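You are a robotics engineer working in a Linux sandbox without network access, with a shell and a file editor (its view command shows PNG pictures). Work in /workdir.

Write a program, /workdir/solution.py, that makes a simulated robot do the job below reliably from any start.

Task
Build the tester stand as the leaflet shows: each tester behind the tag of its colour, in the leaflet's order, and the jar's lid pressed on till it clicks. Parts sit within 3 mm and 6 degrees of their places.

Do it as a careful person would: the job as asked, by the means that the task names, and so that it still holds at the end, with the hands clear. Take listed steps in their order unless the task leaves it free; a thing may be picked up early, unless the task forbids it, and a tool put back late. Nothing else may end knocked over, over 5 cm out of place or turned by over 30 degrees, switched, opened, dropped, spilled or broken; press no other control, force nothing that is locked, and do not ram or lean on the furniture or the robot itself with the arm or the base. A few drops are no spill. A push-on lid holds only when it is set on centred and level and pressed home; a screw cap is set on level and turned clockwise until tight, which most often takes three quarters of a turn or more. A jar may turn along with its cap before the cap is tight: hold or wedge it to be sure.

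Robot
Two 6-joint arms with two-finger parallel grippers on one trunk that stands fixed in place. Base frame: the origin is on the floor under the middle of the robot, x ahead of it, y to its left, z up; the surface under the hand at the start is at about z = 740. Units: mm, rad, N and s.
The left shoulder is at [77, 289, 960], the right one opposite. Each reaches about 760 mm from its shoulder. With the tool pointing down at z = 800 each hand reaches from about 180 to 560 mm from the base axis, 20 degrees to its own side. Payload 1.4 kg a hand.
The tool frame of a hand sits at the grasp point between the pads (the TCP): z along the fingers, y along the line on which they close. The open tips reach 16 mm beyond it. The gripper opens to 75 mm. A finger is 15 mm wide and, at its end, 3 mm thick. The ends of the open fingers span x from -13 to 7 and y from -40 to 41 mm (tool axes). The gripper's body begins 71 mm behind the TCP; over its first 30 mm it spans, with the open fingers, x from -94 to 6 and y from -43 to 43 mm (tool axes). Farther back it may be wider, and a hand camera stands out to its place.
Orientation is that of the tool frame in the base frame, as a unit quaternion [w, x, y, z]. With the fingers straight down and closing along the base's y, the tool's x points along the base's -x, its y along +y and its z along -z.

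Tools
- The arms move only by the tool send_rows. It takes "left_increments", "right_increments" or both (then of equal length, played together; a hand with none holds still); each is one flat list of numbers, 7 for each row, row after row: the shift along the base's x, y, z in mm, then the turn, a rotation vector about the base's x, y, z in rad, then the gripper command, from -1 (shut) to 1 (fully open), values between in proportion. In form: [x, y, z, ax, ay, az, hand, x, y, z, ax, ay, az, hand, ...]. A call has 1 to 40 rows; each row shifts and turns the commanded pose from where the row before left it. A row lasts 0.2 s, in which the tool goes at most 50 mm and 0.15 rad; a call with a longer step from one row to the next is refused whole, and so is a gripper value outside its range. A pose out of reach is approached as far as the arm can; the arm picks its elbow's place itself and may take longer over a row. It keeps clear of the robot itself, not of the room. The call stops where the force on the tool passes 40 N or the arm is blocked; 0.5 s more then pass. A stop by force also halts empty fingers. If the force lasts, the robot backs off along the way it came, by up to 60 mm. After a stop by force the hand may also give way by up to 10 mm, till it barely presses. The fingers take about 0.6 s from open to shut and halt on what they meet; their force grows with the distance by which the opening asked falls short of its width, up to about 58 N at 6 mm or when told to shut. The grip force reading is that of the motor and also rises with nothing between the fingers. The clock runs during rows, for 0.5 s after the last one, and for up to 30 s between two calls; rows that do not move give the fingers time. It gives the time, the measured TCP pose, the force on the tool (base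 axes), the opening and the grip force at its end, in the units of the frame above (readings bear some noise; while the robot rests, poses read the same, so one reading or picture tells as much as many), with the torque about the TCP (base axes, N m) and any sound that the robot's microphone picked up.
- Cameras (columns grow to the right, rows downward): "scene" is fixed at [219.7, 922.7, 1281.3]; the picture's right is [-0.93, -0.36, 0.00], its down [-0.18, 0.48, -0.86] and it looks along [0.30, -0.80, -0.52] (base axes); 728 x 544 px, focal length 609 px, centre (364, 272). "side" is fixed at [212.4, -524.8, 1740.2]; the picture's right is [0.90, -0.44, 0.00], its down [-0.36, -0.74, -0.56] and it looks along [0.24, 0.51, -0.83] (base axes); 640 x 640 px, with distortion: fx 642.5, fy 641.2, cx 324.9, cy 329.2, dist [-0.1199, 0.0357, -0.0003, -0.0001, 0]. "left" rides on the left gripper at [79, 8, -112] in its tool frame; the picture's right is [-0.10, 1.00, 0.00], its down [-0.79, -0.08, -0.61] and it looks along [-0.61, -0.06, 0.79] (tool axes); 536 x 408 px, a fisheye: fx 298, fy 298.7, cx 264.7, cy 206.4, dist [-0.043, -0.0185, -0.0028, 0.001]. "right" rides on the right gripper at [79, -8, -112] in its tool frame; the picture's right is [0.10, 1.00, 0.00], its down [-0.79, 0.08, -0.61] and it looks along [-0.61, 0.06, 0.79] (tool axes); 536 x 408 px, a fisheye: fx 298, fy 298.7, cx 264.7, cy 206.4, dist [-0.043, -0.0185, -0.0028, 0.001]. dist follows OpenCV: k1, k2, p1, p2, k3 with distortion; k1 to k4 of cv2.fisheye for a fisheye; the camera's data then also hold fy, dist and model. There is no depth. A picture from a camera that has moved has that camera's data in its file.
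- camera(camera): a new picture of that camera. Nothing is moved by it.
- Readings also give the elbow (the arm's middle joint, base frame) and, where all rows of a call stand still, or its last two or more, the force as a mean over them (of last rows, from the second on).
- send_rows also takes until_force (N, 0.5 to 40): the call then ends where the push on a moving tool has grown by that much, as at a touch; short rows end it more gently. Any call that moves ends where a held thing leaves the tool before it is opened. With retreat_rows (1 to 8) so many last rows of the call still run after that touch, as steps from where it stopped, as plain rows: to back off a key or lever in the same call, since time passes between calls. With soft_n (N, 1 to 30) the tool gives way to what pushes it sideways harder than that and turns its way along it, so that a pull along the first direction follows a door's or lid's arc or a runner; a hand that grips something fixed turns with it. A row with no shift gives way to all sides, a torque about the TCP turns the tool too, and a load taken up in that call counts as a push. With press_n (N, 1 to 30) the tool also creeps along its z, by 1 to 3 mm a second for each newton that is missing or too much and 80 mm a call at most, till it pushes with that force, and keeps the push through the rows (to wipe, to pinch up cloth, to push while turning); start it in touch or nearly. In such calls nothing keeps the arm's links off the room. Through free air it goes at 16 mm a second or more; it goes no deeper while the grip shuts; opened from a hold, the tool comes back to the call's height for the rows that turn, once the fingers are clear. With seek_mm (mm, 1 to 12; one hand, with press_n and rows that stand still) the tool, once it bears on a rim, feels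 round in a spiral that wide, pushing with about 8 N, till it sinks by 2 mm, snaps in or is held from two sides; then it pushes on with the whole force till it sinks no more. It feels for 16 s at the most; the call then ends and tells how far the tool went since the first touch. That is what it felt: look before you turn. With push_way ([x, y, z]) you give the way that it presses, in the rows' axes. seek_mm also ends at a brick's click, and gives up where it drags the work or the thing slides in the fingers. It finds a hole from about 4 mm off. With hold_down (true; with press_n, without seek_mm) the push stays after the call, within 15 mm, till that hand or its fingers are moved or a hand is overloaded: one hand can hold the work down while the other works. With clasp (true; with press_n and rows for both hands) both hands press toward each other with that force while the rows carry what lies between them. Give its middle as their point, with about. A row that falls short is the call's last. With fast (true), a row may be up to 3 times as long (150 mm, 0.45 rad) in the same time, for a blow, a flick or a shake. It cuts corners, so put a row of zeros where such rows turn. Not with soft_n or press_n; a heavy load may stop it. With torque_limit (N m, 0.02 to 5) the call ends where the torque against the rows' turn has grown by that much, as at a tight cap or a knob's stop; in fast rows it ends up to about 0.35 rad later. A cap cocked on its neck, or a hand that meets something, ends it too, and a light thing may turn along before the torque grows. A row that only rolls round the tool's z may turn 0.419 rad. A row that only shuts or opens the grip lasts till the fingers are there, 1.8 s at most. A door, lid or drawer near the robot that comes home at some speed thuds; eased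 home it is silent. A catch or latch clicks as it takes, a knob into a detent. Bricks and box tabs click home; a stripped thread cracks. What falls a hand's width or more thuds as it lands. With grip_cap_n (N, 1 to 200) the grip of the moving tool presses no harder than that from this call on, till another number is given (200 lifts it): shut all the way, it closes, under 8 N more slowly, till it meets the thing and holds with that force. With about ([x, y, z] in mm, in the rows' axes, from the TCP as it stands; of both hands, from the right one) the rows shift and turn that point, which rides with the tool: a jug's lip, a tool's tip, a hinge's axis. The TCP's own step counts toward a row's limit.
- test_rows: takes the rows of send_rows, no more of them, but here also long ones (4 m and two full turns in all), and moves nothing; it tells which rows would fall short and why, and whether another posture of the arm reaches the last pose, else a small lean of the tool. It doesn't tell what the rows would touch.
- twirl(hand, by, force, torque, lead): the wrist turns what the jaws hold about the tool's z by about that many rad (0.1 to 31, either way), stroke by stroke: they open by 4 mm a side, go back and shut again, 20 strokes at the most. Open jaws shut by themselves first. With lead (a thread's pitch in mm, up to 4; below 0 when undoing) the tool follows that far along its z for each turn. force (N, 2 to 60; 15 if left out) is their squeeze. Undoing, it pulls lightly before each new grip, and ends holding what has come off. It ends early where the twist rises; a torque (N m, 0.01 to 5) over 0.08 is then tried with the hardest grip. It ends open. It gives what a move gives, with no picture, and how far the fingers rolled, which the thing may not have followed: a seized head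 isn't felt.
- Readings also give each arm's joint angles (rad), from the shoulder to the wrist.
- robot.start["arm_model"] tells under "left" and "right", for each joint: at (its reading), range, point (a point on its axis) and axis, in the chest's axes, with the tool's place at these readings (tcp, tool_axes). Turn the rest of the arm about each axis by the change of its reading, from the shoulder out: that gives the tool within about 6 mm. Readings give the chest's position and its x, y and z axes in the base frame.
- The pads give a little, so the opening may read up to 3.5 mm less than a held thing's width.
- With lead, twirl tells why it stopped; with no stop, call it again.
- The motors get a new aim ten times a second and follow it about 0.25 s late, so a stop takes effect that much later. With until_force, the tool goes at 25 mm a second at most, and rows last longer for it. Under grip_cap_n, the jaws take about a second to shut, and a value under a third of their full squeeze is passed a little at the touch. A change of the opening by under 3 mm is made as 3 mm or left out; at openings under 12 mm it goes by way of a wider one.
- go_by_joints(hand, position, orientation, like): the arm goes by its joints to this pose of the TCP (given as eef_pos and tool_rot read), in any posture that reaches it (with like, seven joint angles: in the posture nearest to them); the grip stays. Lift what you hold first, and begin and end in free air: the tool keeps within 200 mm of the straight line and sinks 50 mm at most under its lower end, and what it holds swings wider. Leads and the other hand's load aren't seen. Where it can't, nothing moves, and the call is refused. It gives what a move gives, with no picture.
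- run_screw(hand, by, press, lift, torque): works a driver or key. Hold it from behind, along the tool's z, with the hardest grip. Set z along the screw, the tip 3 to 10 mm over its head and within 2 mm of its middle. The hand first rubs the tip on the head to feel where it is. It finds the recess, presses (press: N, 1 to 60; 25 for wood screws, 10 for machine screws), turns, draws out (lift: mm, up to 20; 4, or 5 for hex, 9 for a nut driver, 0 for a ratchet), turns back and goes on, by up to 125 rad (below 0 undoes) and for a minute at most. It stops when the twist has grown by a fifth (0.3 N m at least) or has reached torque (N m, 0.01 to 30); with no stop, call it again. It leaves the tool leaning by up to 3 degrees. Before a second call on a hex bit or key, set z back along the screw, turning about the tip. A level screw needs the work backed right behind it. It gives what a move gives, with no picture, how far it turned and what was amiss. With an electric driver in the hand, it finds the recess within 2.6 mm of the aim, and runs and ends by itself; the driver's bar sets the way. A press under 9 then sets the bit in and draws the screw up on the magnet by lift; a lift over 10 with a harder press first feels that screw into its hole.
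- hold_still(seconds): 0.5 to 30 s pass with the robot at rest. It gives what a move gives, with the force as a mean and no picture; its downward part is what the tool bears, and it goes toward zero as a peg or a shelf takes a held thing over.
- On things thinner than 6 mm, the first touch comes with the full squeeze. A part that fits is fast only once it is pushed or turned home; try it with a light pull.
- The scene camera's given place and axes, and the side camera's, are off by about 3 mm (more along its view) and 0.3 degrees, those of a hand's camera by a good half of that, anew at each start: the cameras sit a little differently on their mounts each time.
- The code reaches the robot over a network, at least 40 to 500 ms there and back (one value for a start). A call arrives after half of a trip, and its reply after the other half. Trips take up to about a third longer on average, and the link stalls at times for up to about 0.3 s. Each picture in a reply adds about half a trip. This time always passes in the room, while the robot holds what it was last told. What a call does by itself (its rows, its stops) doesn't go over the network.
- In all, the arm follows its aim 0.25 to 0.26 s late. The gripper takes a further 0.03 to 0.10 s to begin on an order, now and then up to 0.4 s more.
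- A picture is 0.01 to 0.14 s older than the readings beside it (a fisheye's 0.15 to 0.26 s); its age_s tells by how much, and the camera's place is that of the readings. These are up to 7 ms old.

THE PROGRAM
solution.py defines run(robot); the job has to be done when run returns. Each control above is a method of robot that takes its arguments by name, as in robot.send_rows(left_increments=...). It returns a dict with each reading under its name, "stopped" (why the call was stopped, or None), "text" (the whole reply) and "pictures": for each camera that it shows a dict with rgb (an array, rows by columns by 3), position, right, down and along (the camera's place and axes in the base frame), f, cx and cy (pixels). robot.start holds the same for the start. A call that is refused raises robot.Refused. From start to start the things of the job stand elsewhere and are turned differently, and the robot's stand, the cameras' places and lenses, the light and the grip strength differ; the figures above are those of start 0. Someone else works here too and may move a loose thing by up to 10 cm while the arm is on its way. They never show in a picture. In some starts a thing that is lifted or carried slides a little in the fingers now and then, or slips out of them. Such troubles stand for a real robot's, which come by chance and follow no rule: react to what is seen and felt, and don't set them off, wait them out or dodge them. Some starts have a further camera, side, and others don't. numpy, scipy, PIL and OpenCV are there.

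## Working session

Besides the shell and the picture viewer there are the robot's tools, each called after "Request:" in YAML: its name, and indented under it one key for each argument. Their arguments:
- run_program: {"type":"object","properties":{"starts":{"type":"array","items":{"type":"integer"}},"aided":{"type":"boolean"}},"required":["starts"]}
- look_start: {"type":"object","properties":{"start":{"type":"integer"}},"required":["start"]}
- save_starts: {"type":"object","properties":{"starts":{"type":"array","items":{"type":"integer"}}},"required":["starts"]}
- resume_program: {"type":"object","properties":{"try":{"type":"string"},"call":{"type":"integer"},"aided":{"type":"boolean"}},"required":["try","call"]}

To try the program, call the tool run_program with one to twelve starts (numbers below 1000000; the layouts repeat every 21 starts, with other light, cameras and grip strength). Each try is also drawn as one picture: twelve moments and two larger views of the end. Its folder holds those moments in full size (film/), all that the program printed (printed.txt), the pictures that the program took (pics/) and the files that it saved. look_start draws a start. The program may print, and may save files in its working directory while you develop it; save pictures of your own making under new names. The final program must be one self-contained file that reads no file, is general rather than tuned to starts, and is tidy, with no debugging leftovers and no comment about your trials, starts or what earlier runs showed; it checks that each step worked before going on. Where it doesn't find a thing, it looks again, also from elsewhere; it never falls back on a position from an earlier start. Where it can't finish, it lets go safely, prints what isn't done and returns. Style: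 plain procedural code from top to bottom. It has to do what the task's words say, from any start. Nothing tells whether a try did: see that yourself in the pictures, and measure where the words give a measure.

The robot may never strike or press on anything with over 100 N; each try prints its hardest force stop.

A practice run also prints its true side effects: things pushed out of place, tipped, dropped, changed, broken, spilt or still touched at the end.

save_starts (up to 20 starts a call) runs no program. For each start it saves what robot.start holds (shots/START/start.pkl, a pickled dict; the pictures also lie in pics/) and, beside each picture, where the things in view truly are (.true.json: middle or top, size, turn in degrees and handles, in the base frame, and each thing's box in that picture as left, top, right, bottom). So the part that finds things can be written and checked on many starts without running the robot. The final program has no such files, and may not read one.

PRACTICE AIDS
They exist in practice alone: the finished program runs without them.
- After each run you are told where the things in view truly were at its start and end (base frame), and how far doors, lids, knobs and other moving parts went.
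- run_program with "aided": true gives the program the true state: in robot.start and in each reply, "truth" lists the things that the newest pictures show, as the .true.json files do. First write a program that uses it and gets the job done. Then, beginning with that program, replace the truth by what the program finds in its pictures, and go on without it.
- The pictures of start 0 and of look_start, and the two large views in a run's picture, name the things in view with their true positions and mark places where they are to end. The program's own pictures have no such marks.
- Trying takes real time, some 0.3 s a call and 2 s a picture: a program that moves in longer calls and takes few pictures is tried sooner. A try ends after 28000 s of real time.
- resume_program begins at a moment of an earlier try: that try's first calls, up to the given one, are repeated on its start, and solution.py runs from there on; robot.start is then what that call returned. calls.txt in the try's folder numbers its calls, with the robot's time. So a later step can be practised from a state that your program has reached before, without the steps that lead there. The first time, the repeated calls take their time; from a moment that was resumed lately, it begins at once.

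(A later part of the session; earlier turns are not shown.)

Request:
run_program:
  starts: [6,4,17,18,19,20,21,22,23,24,25,26]
  aided: true

```text
start 6: the program ran to its end; ended at 714 s after 280 calls; force stops 0; side effects: none; picture: runs/029_start6/film.png
truly, at the start (base frame, mm): pink stone plinth middle [506.0, 126.0, 750.0], turned 36.0 degrees; stepped side middle [616.0, 504.0, 825.0], turned 2.0 degrees; stepped side middle [659.0, 506.0, 825.0], turned 2.0 degrees; wooden step middle [315.0, 421.0, 748.0], turned -99.0 degrees; wooden step middle [511.0, 444.0, 754.0], turned -88.0 degrees; name board middle [573.0, 447.0, 778.0], turned -88.0 degrees; red scent tag middle [503.0, -164.0, 763.0], turned -91.0 degrees; red tester middle [616.0, -235.0, 784.0], turned -91.0 degrees; orange scent tag middle [501.0, -304.0, 763.0], turned -91.0 degrees; orange tester middle [677.0, -166.0, 784.0], turned -91.0 degrees; yellow scent tag middle [463.0, -163.0, 763.0], turned -91.0 degrees; yellow tester middle [676.0, -236.0, 784.0], turned -91.0 degrees; green scent tag middle [502.0, -234.0, 763.0], turned -91.0 degrees; green tester middle [615.0, -305.0, 784.0], turned -91.0 degrees; blue scent tag middle [461.0, -303.0, 763.0], turned -91.0 degrees; blue tester middle [675.0, -306.0, 784.0], turned -91.0 degrees
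truly, at the end (base frame, mm): pink stone plinth middle [409.0, 118.0, 750.0], turned -36.0 degrees; stepped side middle [571.0, 178.0, 812.0], turned -36.0 degrees; stepped side middle [416.0, 289.0, 815.0], turned -36.0 degrees; wooden step middle [484.0, 221.0, 851.0], turned -35.0 degrees; wooden step middle [501.0, 243.0, 796.0], turned -37.0 degrees; name board middle [512.0, 242.0, 755.0], turned 8.0 degrees; red scent tag middle [503.0, -164.0, 763.0], turned -91.0 degrees; red tester middle [616.0, -235.0, 784.0], turned -91.0 degrees; orange scent tag middle [501.0, -304.0, 763.0], turned -91.0 degrees; orange tester middle [677.0, -166.0, 784.0], turned -91.0 degrees; yellow scent tag middle [463.0, -163.0, 763.0], turned -91.0 degrees; yellow tester middle [676.0, -236.0, 784.0], turned -91.0 degrees; green scent tag middle [502.0, -234.0, 763.0], turned -91.0 degrees; green tester middle [615.0, -305.0, 784.0], turned -91.0 degrees; blue scent tag middle [461.0, -303.0, 763.0], turned -91.0 degrees; blue tester middle [675.0, -306.0, 784.0], turned -91.0 degrees
Stopped, as the board cannot be found. Not done: board, tag red, tag orange, tag yellow, tag green, tag blue, tag purple, tester red, tester orange, tester yellow, tester green, tester blue, tester purple, cup, jar, lid, last check.

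start 4: the program ran to its end; ended at 402 s after 167 calls; force stops 0; side effects: none; picture: runs/029_start4/film.png
truly, at the start (base frame, mm): pink stone plinth middle [544.0, 119.0, 750.0], turned 62.0 degrees; stepped side middle [614.0, 479.0, 825.0], turned 2.0 degrees; stepped side middle [657.0, 480.0, 825.0], turned 2.0 degrees; wooden step middle [292.0, 381.0, 748.0], turned 85.0 degrees; wooden step middle [509.0, 421.0, 754.0], turned -88.0 degrees; name board middle [571.0, 423.0, 778.0], turned -88.0 degrees; red scent tag middle [485.0, -169.0, 763.0], turned -88.0 degrees; red tester middle [601.0, -236.0, 784.0], turned -88.0 degrees; orange scent tag middle [490.0, -309.0, 763.0], turned -88.0 degrees; orange tester middle [659.0, -164.0, 784.0], turned -88.0 degrees; yellow scent tag middle [445.0, -171.0, 763.0], turned -88.0 degrees; yellow tester middle [661.0, -234.0, 784.0], turned -88.0 degrees; green scent tag middle [487.0, -239.0, 763.0], turned -88.0 degrees; green tester middle [604.0, -306.0, 784.0], turned -88.0 degrees; blue scent tag middle [450.0, -311.0, 763.0], turned -88.0 degrees; blue tester middle [664.0, -304.0, 784.0], turned -88.0 degrees
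truly, at the end (base frame, mm): pink stone plinth middle [406.0, 102.0, 750.0], turned -39.0 degrees; stepped side middle [498.0, 63.0, 825.0], turned -39.0 degrees; stepped side middle [708.0, 472.0, 757.0], turned -178.0 degrees; wooden step middle [292.0, 381.0, 748.0], turned 85.0 degrees; wooden step middle [509.0, 421.0, 754.0], turned -88.0 degrees; name board middle [571.0, 423.0, 778.0], turned -88.0 degrees; red scent tag middle [485.0, -169.0, 763.0], turned -88.0 degrees; red tester middle [601.0, -236.0, 784.0], turned -88.0 degrees; orange scent tag middle [490.0, -309.0, 763.0], turned -88.0 degrees; orange tester middle [659.0, -164.0, 784.0], turned -88.0 degrees; yellow scent tag middle [445.0, -171.0, 763.0], turned -88.0 degrees; yellow tester middle [661.0, -234.0, 784.0], turned -88.0 degrees; green scent tag middle [487.0, -239.0, 763.0], turned -88.0 degrees; green tester middle [604.0, -306.0, 784.0], turned -88.0 degrees; blue scent tag middle [450.0, -311.0, 763.0], turned -88.0 degrees; blue tester middle [664.0, -304.0, 784.0], turned -88.0 degrees
Stopped, as the left hand has no free way. Not done: side 2, step 1, step 2, board, tag red, tag orange, tag yellow, tag green, tag blue, tag purple, tester red, tester orange, tester yellow, tester green, tester blue, tester purple, cup, jar, lid, last check.

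start 17: the program ran to its end; ended at 1160 s after 643 calls; force stops 0; side effects: none; picture: runs/029_start17/film.png
truly, at the start (base frame, mm): pink stone plinth middle [512.0, 90.0, 750.0], turned -39.0 degrees; stepped side middle [616.0, 443.0, 825.0], turned -2.0 degrees; stepped side middle [659.0, 441.0, 825.0], turned -2.0 degrees; wooden step middle [431.0, 395.0, 754.0], turned -92.0 degrees; wooden step middle [507.0, 392.0, 754.0], turned -92.0 degrees; name board middle [569.0, 390.0, 778.0], turned -92.0 degrees; red scent tag middle [465.0, -155.0, 763.0], turned -90.0 degrees; red tester middle [579.0, -225.0, 784.0], turned -90.0 degrees; orange scent tag middle [465.0, -295.0, 763.0], turned -90.0 degrees; orange tester middle [639.0, -155.0, 784.0], turned -90.0 degrees; yellow scent tag middle [425.0, -155.0, 763.0], turned -90.0 degrees; yellow tester middle [639.0, -225.0, 784.0], turned -90.0 degrees; green scent tag middle [465.0, -225.0, 763.0], turned -90.0 degrees; green tester middle [579.0, -295.0, 784.0], turned -90.0 degrees; blue scent tag middle [425.0, -295.0, 763.0], turned -90.0 degrees; blue tester middle [639.0, -295.0, 784.0], turned -90.0 degrees
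truly, at the end (base frame, mm): pink stone plinth middle [393.0, 86.0, 750.0], turned -42.0 degrees; stepped side middle [482.0, 44.0, 825.0], turned -42.0 degrees; stepped side middle [341.0, 170.0, 825.0], turned -42.0 degrees; wooden step middle [422.0, 118.0, 832.0], turned -42.0 degrees; wooden step middle [388.0, 81.0, 798.0], turned -42.0 degrees; name board middle [445.0, 145.0, 905.0], turned -42.0 degrees; red scent tag middle [368.0, 145.0, 846.0], turned -42.0 degrees; red tester middle [383.0, 162.0, 864.0], turned -44.0 degrees; orange scent tag middle [411.0, 107.0, 846.0], turned -42.0 degrees; orange tester middle [427.0, 124.0, 864.0], turned -55.0 degrees; yellow scent tag middle [455.0, 68.0, 846.0], turned -42.0 degrees; yellow tester middle [470.0, 85.0, 864.0], turned -54.0 degrees; green scent tag middle [334.0, 107.0, 812.0], turned -42.0 degrees; green tester middle [349.0, 124.0, 830.0], turned -35.0 degrees; blue scent tag middle [377.0, 69.0, 812.0], turned -42.0 degrees; blue tester middle [393.0, 86.0, 830.0], turned -41.0 degrees
The tester stand is built.

start 18: the program ran to its end; ended at 1236 s after 677 calls; force stops 0; side effects: none; picture: runs/029_start18/film.png
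truly, at the start (base frame, mm): pink stone plinth middle [490.0, 180.0, 750.0], turned -161.0 degrees; stepped side middle [632.0, 526.0, 825.0], turned 0.0 degrees; stepped side middle [675.0, 526.0, 825.0], turned 0.0 degrees; wooden step middle [448.0, 472.0, 754.0], turned -90.0 degrees; wooden step middle [524.0, 472.0, 754.0], turned -90.0 degrees; name board middle [586.0, 471.0, 778.0], turned -90.0 degrees; red scent tag middle [465.0, -115.0, 763.0], turned -85.0 degrees; red tester middle [585.0, -175.0, 784.0], turned -85.0 degrees; orange scent tag middle [477.0, -254.0, 763.0], turned -85.0 degrees; orange tester middle [639.0, -100.0, 784.0], turned -85.0 degrees; yellow scent tag middle [425.0, -118.0, 763.0], turned -85.0 degrees; yellow tester middle [644.0, -170.0, 784.0], turned -85.0 degrees; green scent tag middle [471.0, -184.0, 763.0], turned -85.0 degrees; green tester middle [590.0, -245.0, 784.0], turned -85.0 degrees; blue scent tag middle [437.0, -257.0, 763.0], turned -85.0 degrees; blue tester middle [650.0, -240.0, 784.0], turned -85.0 degrees
truly, at the end (base frame, mm): pink stone plinth middle [392.0, 132.0, 750.0], turned -45.0 degrees; stepped side middle [478.0, 85.0, 825.0], turned -45.0 degrees; stepped side middle [344.0, 219.0, 825.0], turned -45.0 degrees; wooden step middle [422.0, 162.0, 832.0], turned -45.0 degrees; wooden step middle [386.0, 126.0, 798.0], turned -45.0 degrees; name board middle [446.0, 187.0, 905.0], turned -45.0 degrees; red scent tag middle [369.0, 192.0, 846.0], turned -45.0 degrees; red tester middle [385.0, 208.0, 864.0], turned -53.0 degrees; orange scent tag middle [410.0, 151.0, 846.0], turned -45.0 degrees; orange tester middle [427.0, 168.0, 864.0], turned -51.0 degrees; yellow scent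 tag middle [451.0, 110.0, 846.0], turned -45.0 degrees; yellow tester middle [468.0, 127.0, 864.0], turned -51.0 degrees; green scent tag middle [334.0, 155.0, 812.0], turned -45.0 degrees; green tester middle [351.0, 172.0, 830.0], turned -32.0 degrees; blue scent tag middle [375.0, 114.0, 812.0], turned -45.0 degrees; blue tester middle [391.0, 130.0, 830.0], turned -32.0 degrees
The tester stand is built.

start 19: the program ran to its end; ended at 1227 s after 716 calls; force stops 0; side effects: none; picture: runs/029_start19/film.png
truly, at the start (base frame, mm): pink stone plinth middle [526.0, 166.0, 750.0], turned -176.0 degrees; stepped side middle [586.0, 496.0, 825.0], turned 3.0 degrees; stepped side middle [629.0, 497.0, 825.0], turned 3.0 degrees; wooden step middle [406.0, 433.0, 754.0], turned -87.0 degrees; wooden step middle [482.0, 436.0, 754.0], turned -87.0 degrees; name board middle [544.0, 439.0, 778.0], turned -87.0 degrees; red scent tag middle [470.0, -115.0, 763.0], turned -87.0 degrees; red tester middle [588.0, -179.0, 784.0], turned -87.0 degrees; orange scent tag middle [478.0, -255.0, 763.0], turned -87.0 degrees; orange tester middle [644.0, -106.0, 784.0], turned -87.0 degrees; yellow scent tag middle [430.0, -117.0, 763.0], turned -87.0 degrees; yellow tester middle [648.0, -176.0, 784.0], turned -87.0 degrees; green scent tag middle [474.0, -185.0, 763.0], turned -87.0 degrees; green tester middle [592.0, -249.0, 784.0], turned -87.0 degrees; blue scent tag middle [438.0, -257.0, 763.0], turned -87.0 degrees; blue tester middle [652.0, -246.0, 784.0], turned -87.0 degrees
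truly, at the end (base frame, mm): pink stone plinth middle [391.0, 125.0, 750.0], turned -54.0 degrees; stepped side middle [469.0, 65.0, 825.0], turned -54.0 degrees; stepped side middle [357.0, 218.0, 825.0], turned -54.0 degrees; wooden step middle [425.0, 150.0, 832.0], turned -53.0 degrees; wooden step middle [385.0, 120.0, 798.0], turned -54.0 degrees; name board middle [453.0, 172.0, 905.0], turned -54.0 degrees; red scent tag middle [377.0, 187.0, 846.0], turned -53.0 degrees; red tester middle [396.0, 201.0, 864.0], turned -56.0 degrees; orange scent tag middle [412.0, 140.0, 846.0], turned -53.0 degrees; orange tester middle [432.0, 154.0, 864.0], turned -65.0 degrees; yellow scent tag middle [447.0, 94.0, 846.0], turned -53.0 degrees; yellow tester middle [466.0, 108.0, 864.0], turned -54.0 degrees; green scent tag middle [337.0, 157.0, 812.0], turned -54.0 degrees; green tester middle [355.0, 171.0, 830.0], turned -35.0 degrees; blue scent tag middle [371.0, 111.0, 812.0], turned -54.0 degrees; blue tester middle [391.0, 125.0, 830.0], turned -41.0 degrees
The tester stand is built.

start 20: the program ran to its end; ended at 1092 s after 662 calls; force stops 0; side effects: none; picture: runs/029_start20/film.png
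truly, at the start (base frame, mm): pink stone plinth middle [494.0, 23.0, 750.0], turned -21.0 degrees; stepped side middle [621.0, 392.0, 825.0], turned -2.0 degrees; stepped side middle [664.0, 391.0, 825.0], turned -2.0 degrees; wooden step middle [312.0, 368.0, 748.0], turned 110.0 degrees; wooden step middle [512.0, 340.0, 754.0], turned -92.0 degrees; name board middle [574.0, 338.0, 778.0], turned -92.0 degrees; red scent tag middle [481.0, -228.0, 763.0], turned -95.0 degrees; red tester middle [588.0, -308.0, 784.0], turned -95.0 degrees; orange scent tag middle [468.0, -367.0, 763.0], turned -95.0 degrees; orange tester middle [654.0, -244.0, 784.0], turned -95.0 degrees; yellow scent tag middle [441.0, -224.0, 763.0], turned -95.0 degrees; yellow tester middle [647.0, -313.0, 784.0], turned -95.0 degrees; green scent tag middle [474.0, -297.0, 763.0], turned -95.0 degrees; green tester middle [581.0, -378.0, 784.0], turned -95.0 degrees; blue scent tag middle [428.0, -363.0, 763.0], turned -95.0 degrees; blue tester middle [641.0, -383.0, 784.0], turned -95.0 degrees
truly, at the end (base frame, mm): pink stone plinth middle [405.0, 18.0, 750.0], turned -37.0 degrees; stepped side middle [497.0, -17.0, 825.0], turned -37.0 degrees; stepped side middle [346.0, 98.0, 825.0], turned -37.0 degrees; wooden step middle [401.0, 13.0, 798.0], turned -37.0 degrees; wooden step middle [430.0, 52.0, 832.0], turned -37.0 degrees; name board middle [451.0, 81.0, 905.0], turned -37.0 degrees; red scent tag middle [375.0, 74.0, 846.0], turned -37.0 degrees; red tester middle [388.0, 93.0, 864.0], turned -46.0 degrees; orange scent tag middle [421.0, 40.0, 846.0], turned -37.0 degrees; orange tester middle [435.0, 57.0, 864.0], turned -45.0 degrees; yellow scent tag middle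 [467.0, 4.0, 846.0], turned -37.0 degrees; yellow tester middle [482.0, 23.0, 864.0], turned -45.0 degrees; green scent tag middle [345.0, 35.0, 812.0], turned -37.0 degrees; green tester middle [359.0, 53.0, 830.0], turned -37.0 degrees; blue scent tag middle [391.0, 0.0, 812.0], turned -37.0 degrees; blue tester middle [405.0, 18.0, 830.0], turned -45.0 degrees
The tester stand is built.

start 21: the program ran to its end; ended at 466 s after 225 calls; force stops 0; side effects: none; picture: runs/029_start21/film.png
truly, at the start (base frame, mm): pink stone plinth middle [520.0, 94.0, 750.0], turned 31.0 degrees; stepped side middle [619.0, 451.0, 825.0], turned 4.0 degrees; stepped side middle [662.0, 454.0, 825.0], turned 4.0 degrees; wooden step middle [320.0, 409.0, 748.0], turned -101.0 degrees; wooden step middle [516.0, 389.0, 754.0], turned -86.0 degrees; name board middle [578.0, 393.0, 778.0], turned -86.0 degrees; red scent tag middle [475.0, -191.0, 763.0], turned -95.0 degrees; red tester middle [583.0, -270.0, 784.0], turned -95.0 degrees; orange scent tag middle [463.0, -331.0, 763.0], turned -95.0 degrees; orange tester middle [649.0, -206.0, 784.0], turned -95.0 degrees; yellow scent tag middle [435.0, -188.0, 763.0], turned -95.0 degrees; yellow tester middle [643.0, -275.0, 784.0], turned -95.0 degrees; green scent tag middle [469.0, -261.0, 763.0], turned -95.0 degrees; green tester middle [577.0, -340.0, 784.0], turned -95.0 degrees; blue scent tag middle [424.0, -327.0, 763.0], turned -95.0 degrees; blue tester middle [637.0, -345.0, 784.0], turned -95.0 degrees
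truly, at the end (base frame, mm): pink stone plinth middle [417.0, 71.0, 750.0], turned -39.0 degrees; stepped side middle [510.0, 34.0, 825.0], turned -39.0 degrees; stepped side middle [361.0, 152.0, 825.0], turned -39.0 degrees; wooden step middle [414.0, 66.0, 798.0], turned -39.0 degrees; wooden step middle [516.0, 389.0, 754.0], turned -86.0 degrees; name board middle [578.0, 393.0, 778.0], turned -86.0 degrees; red scent tag middle [475.0, -191.0, 763.0], turned -95.0 degrees; red tester middle [583.0, -270.0, 784.0], turned -95.0 degrees; orange scent tag middle [463.0, -331.0, 763.0], turned -95.0 degrees; orange tester middle [649.0, -206.0, 784.0], turned -95.0 degrees; yellow scent tag middle [435.0, -188.0, 763.0], turned -95.0 degrees; yellow tester middle [643.0, -275.0, 784.0], turned -95.0 degrees; green scent tag middle [469.0, -261.0, 763.0], turned -95.0 degrees; green tester middle [577.0, -340.0, 784.0], turned -95.0 degrees; blue scent tag middle [424.0, -327.0, 763.0], turned -95.0 degrees; blue tester middle [637.0, -345.0, 784.0], turned -95.0 degrees
Stopped, as the step 2 is not where it was. Not done: step 2, board, tag red, tag orange, tag yellow, tag green, tag blue, tag purple, tester red, tester orange, tester yellow, tester green, tester blue, tester purple, cup, jar, lid, last check.

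start 22: the program ran to its end; ended at 1547 s after 757 calls; force stops 0; side effects: none; picture: runs/029_start22/film.png
truly, at the start (base frame, mm): pink stone plinth middle [500.0, 124.0, 750.0], turned -5.0 degrees; stepped side middle [622.0, 446.0, 825.0], turned 2.0 degrees; stepped side middle [665.0, 447.0, 825.0], turned 2.0 degrees; wooden step middle [440.0, 386.0, 754.0], turned -88.0 degrees; wooden step middle [516.0, 388.0, 754.0], turned -88.0 degrees; name board middle [578.0, 390.0, 778.0], turned -88.0 degrees; red scent tag middle [473.0, -114.0, 763.0], turned -90.0 degrees; red tester middle [586.0, -185.0, 784.0], turned -90.0 degrees; orange scent tag middle [472.0, -254.0, 763.0], turned -90.0 degrees; orange tester middle [647.0, -115.0, 784.0], turned -90.0 degrees; yellow scent tag middle [433.0, -114.0, 763.0], turned -90.0 degrees; yellow tester middle [646.0, -185.0, 784.0], turned -90.0 degrees; green scent tag middle [472.0, -184.0, 763.0], turned -90.0 degrees; green tester middle [586.0, -255.0, 784.0], turned -90.0 degrees; blue scent tag middle [432.0, -254.0, 763.0], turned -90.0 degrees; blue tester middle [646.0, -255.0, 784.0], turned -90.0 degrees
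truly, at the end (base frame, mm): pink stone plinth middle [401.0, 120.0, 750.0], turned -33.0 degrees; stepped side middle [496.0, 92.0, 825.0], turned -33.0 degrees; stepped side middle [336.0, 194.0, 825.0], turned -33.0 degrees; wooden step middle [424.0, 156.0, 832.0], turned -33.0 degrees; wooden step middle [397.0, 113.0, 798.0], turned -33.0 degrees; name board middle [443.0, 185.0, 905.0], turned -33.0 degrees; red scent tag middle [367.0, 174.0, 846.0], turned -33.0 degrees; red tester middle [380.0, 194.0, 864.0], turned -46.0 degrees; orange scent tag middle [416.0, 142.0, 846.0], turned -33.0 degrees; orange tester middle [428.0, 162.0, 864.0], turned -56.0 degrees; yellow scent tag middle [465.0, 111.0, 846.0], turned -33.0 degrees; yellow tester middle [478.0, 131.0, 864.0], turned -43.0 degrees; green scent tag middle [339.0, 131.0, 812.0], turned -33.0 degrees; green tester middle [352.0, 150.0, 830.0], turned -38.0 degrees; blue scent tag middle [388.0, 100.0, 812.0], turned -33.0 degrees; blue tester middle [400.0, 119.0, 830.0], turned -44.0 degrees
The tester stand is built.

start 23: the program ran to its end; ended at 1232 s after 705 calls; force stops 0; side effects: none; picture: runs/029_start23/film.png
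truly, at the start (base frame, mm): pink stone plinth middle [520.0, 186.0, 750.0], turned 179.0 degrees; stepped side middle [601.0, 568.0, 825.0], turned 7.0 degrees; stepped side middle [643.0, 573.0, 825.0], turned 7.0 degrees; wooden step middle [426.0, 491.0, 754.0], turned -83.0 degrees; wooden step middle [501.0, 500.0, 754.0], turned -83.0 degrees; name board middle [563.0, 508.0, 778.0], turned -83.0 degrees; red scent tag middle [480.0, -58.0, 763.0], turned -92.0 degrees; red tester middle [592.0, -131.0, 784.0], turned -92.0 degrees; orange scent tag middle [476.0, -198.0, 763.0], turned -92.0 degrees; orange tester middle [654.0, -63.0, 784.0], turned -92.0 degrees; yellow scent tag middle [440.0, -56.0, 763.0], turned -92.0 degrees; yellow tester middle [652.0, -133.0, 784.0], turned -92.0 degrees; green scent tag middle [478.0, -128.0, 763.0], turned -92.0 degrees; green tester middle [590.0, -201.0, 784.0], turned -92.0 degrees; blue scent tag middle [436.0, -196.0, 763.0], turned -92.0 degrees; blue tester middle [650.0, -202.0, 784.0], turned -92.0 degrees
truly, at the end (base frame, mm): pink stone plinth middle [389.0, 186.0, 750.0], turned -53.0 degrees; stepped side middle [468.0, 127.0, 825.0], turned -53.0 degrees; stepped side middle [354.0, 279.0, 825.0], turned -53.0 degrees; wooden step middle [423.0, 212.0, 832.0], turned -53.0 degrees; wooden step middle [383.0, 182.0, 798.0], turned -53.0 degrees; name board middle [451.0, 234.0, 905.0], turned -53.0 degrees; red scent tag middle [375.0, 249.0, 846.0], turned -53.0 degrees; red tester middle [394.0, 263.0, 864.0], turned -49.0 degrees; orange scent tag middle [410.0, 203.0, 846.0], turned -53.0 degrees; orange tester middle [429.0, 217.0, 864.0], turned -59.0 degrees; yellow scent tag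 middle [445.0, 156.0, 846.0], turned -53.0 degrees; yellow tester middle [464.0, 171.0, 864.0], turned -58.0 degrees; green scent tag middle [336.0, 218.0, 812.0], turned -53.0 degrees; green tester middle [354.0, 232.0, 830.0], turned -41.0 degrees; blue scent tag middle [371.0, 172.0, 812.0], turned -53.0 degrees; blue tester middle [389.0, 186.0, 830.0], turned -45.0 degrees
The tester stand is built.

start 24: the program ran to its end; ended at 1232 s after 648 calls; force stops 0; side effects: none; picture: runs/029_start24/film.png
truly, at the start (base frame, mm): pink stone plinth middle [522.0, 127.0, 750.0], turned 37.0 degrees; stepped side middle [578.0, 501.0, 825.0], turned -3.0 degrees; stepped side middle [621.0, 498.0, 825.0], turned -3.0 degrees; wooden step middle [392.0, 457.0, 754.0], turned -93.0 degrees; wooden step middle [468.0, 452.0, 754.0], turned -93.0 degrees; name board middle [530.0, 449.0, 778.0], turned -93.0 degrees; red scent tag middle [471.0, -109.0, 763.0], turned -89.0 degrees; red tester middle [587.0, -177.0, 784.0], turned -89.0 degrees; orange scent tag middle [474.0, -249.0, 763.0], turned -89.0 degrees; orange tester middle [645.0, -106.0, 784.0], turned -89.0 degrees; yellow scent tag middle [431.0, -110.0, 763.0], turned -89.0 degrees; yellow tester middle [647.0, -176.0, 784.0], turned -89.0 degrees; green scent tag middle [473.0, -179.0, 763.0], turned -89.0 degrees; green tester middle [588.0, -247.0, 784.0], turned -89.0 degrees; blue scent tag middle [434.0, -250.0, 763.0], turned -89.0 degrees; blue tester middle [648.0, -246.0, 784.0], turned -89.0 degrees
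truly, at the end (base frame, mm): pink stone plinth middle [398.0, 123.0, 750.0], turned -33.0 degrees; stepped side middle [493.0, 95.0, 825.0], turned -33.0 degrees; stepped side middle [333.0, 198.0, 825.0], turned -33.0 degrees; wooden step middle [421.0, 159.0, 832.0], turned -33.0 degrees; wooden step middle [394.0, 116.0, 798.0], turned -33.0 degrees; name board middle [440.0, 189.0, 905.0], turned -33.0 degrees; red scent tag middle [363.0, 176.0, 846.0], turned -33.0 degrees; red tester middle [376.0, 196.0, 864.0], turned -44.0 degrees; orange scent tag middle [412.0, 146.0, 846.0], turned -33.0 degrees; orange tester middle [425.0, 165.0, 864.0], turned -54.0 degrees; yellow scent tag middle [461.0, 114.0, 846.0], turned -33.0 degrees; yellow tester middle [474.0, 134.0, 864.0], turned -42.0 degrees; green scent tag middle [337.0, 134.0, 812.0], turned -33.0 degrees; green tester middle [349.0, 154.0, 830.0], turned -37.0 degrees; blue scent tag middle [385.0, 103.0, 812.0], turned -33.0 degrees; blue tester middle [398.0, 123.0, 830.0], turned -42.0 degrees
The tester stand is built.

start 25: the program ran to its end; ended at 1303 s after 686 calls; force stops 0; side effects: none; picture: runs/029_start25/film.png
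truly, at the start (base frame, mm): pink stone plinth middle [544.0, 119.0, 750.0], turned 62.0 degrees; stepped side middle [614.0, 479.0, 825.0], turned 2.0 degrees; stepped side middle [657.0, 480.0, 825.0], turned 2.0 degrees; wooden step middle [292.0, 381.0, 748.0], turned 85.0 degrees; wooden step middle [509.0, 421.0, 754.0], turned -88.0 degrees; name board middle [571.0, 423.0, 778.0], turned -88.0 degrees; red scent tag middle [485.0, -169.0, 763.0], turned -88.0 degrees; red tester middle [601.0, -236.0, 784.0], turned -88.0 degrees; orange scent tag middle [490.0, -309.0, 763.0], turned -88.0 degrees; orange tester middle [659.0, -164.0, 784.0], turned -88.0 degrees; yellow scent tag middle [445.0, -171.0, 763.0], turned -88.0 degrees; yellow tester middle [661.0, -234.0, 784.0], turned -88.0 degrees; green scent tag middle [487.0, -239.0, 763.0], turned -88.0 degrees; green tester middle [604.0, -306.0, 784.0], turned -88.0 degrees; blue scent tag middle [450.0, -311.0, 763.0], turned -88.0 degrees; blue tester middle [664.0, -304.0, 784.0], turned -88.0 degrees
truly, at the end (base frame, mm): pink stone plinth middle [403.0, 100.0, 750.0], turned -37.0 degrees; stepped side middle [496.0, 65.0, 825.0], turned -37.0 degrees; stepped side middle [344.0, 179.0, 825.0], turned -37.0 degrees; wooden step middle [399.0, 94.0, 798.0], turned -37.0 degrees; wooden step middle [429.0, 134.0, 832.0], turned -37.0 degrees; name board middle [450.0, 163.0, 905.0], turned -37.0 degrees; red scent tag middle [372.0, 156.0, 846.0], turned -37.0 degrees; red tester middle [386.0, 175.0, 864.0], turned -41.0 degrees; orange scent tag middle [419.0, 122.0, 846.0], turned -37.0 degrees; orange tester middle [433.0, 140.0, 864.0], turned -51.0 degrees; yellow scent tag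 middle [465.0, 87.0, 846.0], turned -37.0 degrees; yellow tester middle [479.0, 105.0, 864.0], turned -39.0 degrees; green scent tag middle [343.0, 116.0, 812.0], turned -37.0 degrees; green tester middle [356.0, 134.0, 830.0], turned -21.0 degrees; blue scent tag middle [390.0, 81.0, 812.0], turned -37.0 degrees; blue tester middle [403.0, 100.0, 830.0], turned -39.0 degrees
The tester stand is built.

start 26: the program ran to its end; ended at 1149 s after 672 calls; force stops 0; side effects: none; picture: runs/029_start26/film.png
truly, at the start (base frame, mm): pink stone plinth middle [499.0, 75.0, 750.0], turned -137.0 degrees; stepped side middle [596.0, 457.0, 825.0], turned 5.0 degrees; stepped side middle [638.0, 460.0, 825.0], turned 5.0 degrees; wooden step middle [418.0, 387.0, 754.0], turned -85.0 degrees; wooden step middle [493.0, 393.0, 754.0], turned -85.0 degrees; name board middle [555.0, 398.0, 778.0], turned -85.0 degrees; red scent tag middle [465.0, -155.0, 763.0], turned -90.0 degrees; red tester middle [579.0, -225.0, 784.0], turned -90.0 degrees; orange scent tag middle [465.0, -295.0, 763.0], turned -90.0 degrees; orange tester middle [639.0, -155.0, 784.0], turned -90.0 degrees; yellow scent tag middle [425.0, -155.0, 763.0], turned -90.0 degrees; yellow tester middle [639.0, -225.0, 784.0], turned -90.0 degrees; green scent tag middle [465.0, -225.0, 763.0], turned -90.0 degrees; green tester middle [579.0, -295.0, 784.0], turned -90.0 degrees; blue scent tag middle [425.0, -295.0, 763.0], turned -90.0 degrees; blue tester middle [639.0, -295.0, 784.0], turned -90.0 degrees
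truly, at the end (base frame, mm): pink stone plinth middle [399.0, 83.0, 750.0], turned -43.0 degrees; stepped side middle [488.0, 39.0, 825.0], turned -43.0 degrees; stepped side middle [348.0, 168.0, 825.0], turned -43.0 degrees; wooden step middle [428.0, 114.0, 832.0], turned -43.0 degrees; wooden step middle [394.0, 77.0, 798.0], turned -43.0 degrees; name board middle [451.0, 141.0, 905.0], turned -43.0 degrees; red scent tag middle [374.0, 141.0, 846.0], turned -43.0 degrees; red tester middle [390.0, 159.0, 864.0], turned -45.0 degrees; orange scent tag middle [417.0, 103.0, 846.0], turned -43.0 degrees; orange tester middle [433.0, 120.0, 864.0], turned -56.0 degrees; yellow scent tag middle [460.0, 63.0, 846.0], turned -43.0 degrees; yellow tester middle [476.0, 80.0, 864.0], turned -55.0 degrees; green scent tag middle [341.0, 104.0, 812.0], turned -43.0 degrees; green tester middle [356.0, 121.0, 830.0], turned -36.0 degrees; blue scent tag middle [383.0, 65.0, 812.0], turned -43.0 degrees; blue tester middle [399.0, 82.0, 830.0], turned -43.0 degrees
The tester stand is built.
```

```bash
cd /workdir && ls && wc -l src/*.py && cat b.sh lg.sh tr.sh && ls runs | tail -15
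```

```text
b.sh
ba1.pkl
bak
dev
dims.json
kin.pkl
lg.sh
pics
runs
shots
solution.py
src
start0
tools
tr.sh
viz
   87 src/dev.py
  208 src/p1_geo.py
  217 src/p2_model.py
  362 src/p3_sight.py
  286 src/p4_arm.py
  198 src/p5_find.py
  195 src/p6_plan.py
  297 src/p7_hand.py
  178 src/p8_drag.py
   75 src/p9_job.py
 2103 total
#!/bin/sh
cat src/p[0-9]*.py src/dev.py "$@" > solution.py && python -c "import ast;ast.parse(open('solution.py').read())"
#!/bin/sh
# lg.sh RUN[_startN] PATTERN-to-drop [from-call]
grep -hEv "KEYS|${2:-checkpoint}" runs/$1/log.txt | sed -E "s/  +/ /g; s/\[ /[/g; s/ \]/]/g; s/array//; s/[{}']//g; s/ [0-9.]+s$//; s/^\[([0-9]+) [0-9]+s\]/\1/; s/([0-9]\.[0-9])[0-9]+/\1/g" | awk -v f=${3:-0} '$1>=f' | cut -c1-150
#!/bin/sh
# tr.sh RUN : troubles of a batch
grep -HE "TROUBLE|!!|RELAY|CRASH${2:+|$2}" runs/$1_*/log.txt | sed -E 's/runs.[0-9]+_start//; s/.log.txt:\[([0-9]+) [0-9]+s\]/ \1/; s/TROUBLE//; s/  +/ /g; s/([0-9]\.[0-9])[0-9]+/\1/g' | cut -c1-120 | awk '{k=$1" "$3$4$5$6$7; if(k!=p)print; p=k}'
028_start5
028_start6
028_start7
029_start17
029_start18
029_start19
029_start20
029_start21
029_start22
029_start23
029_start24
029_start25
029_start26
029_start4
029_start6
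```

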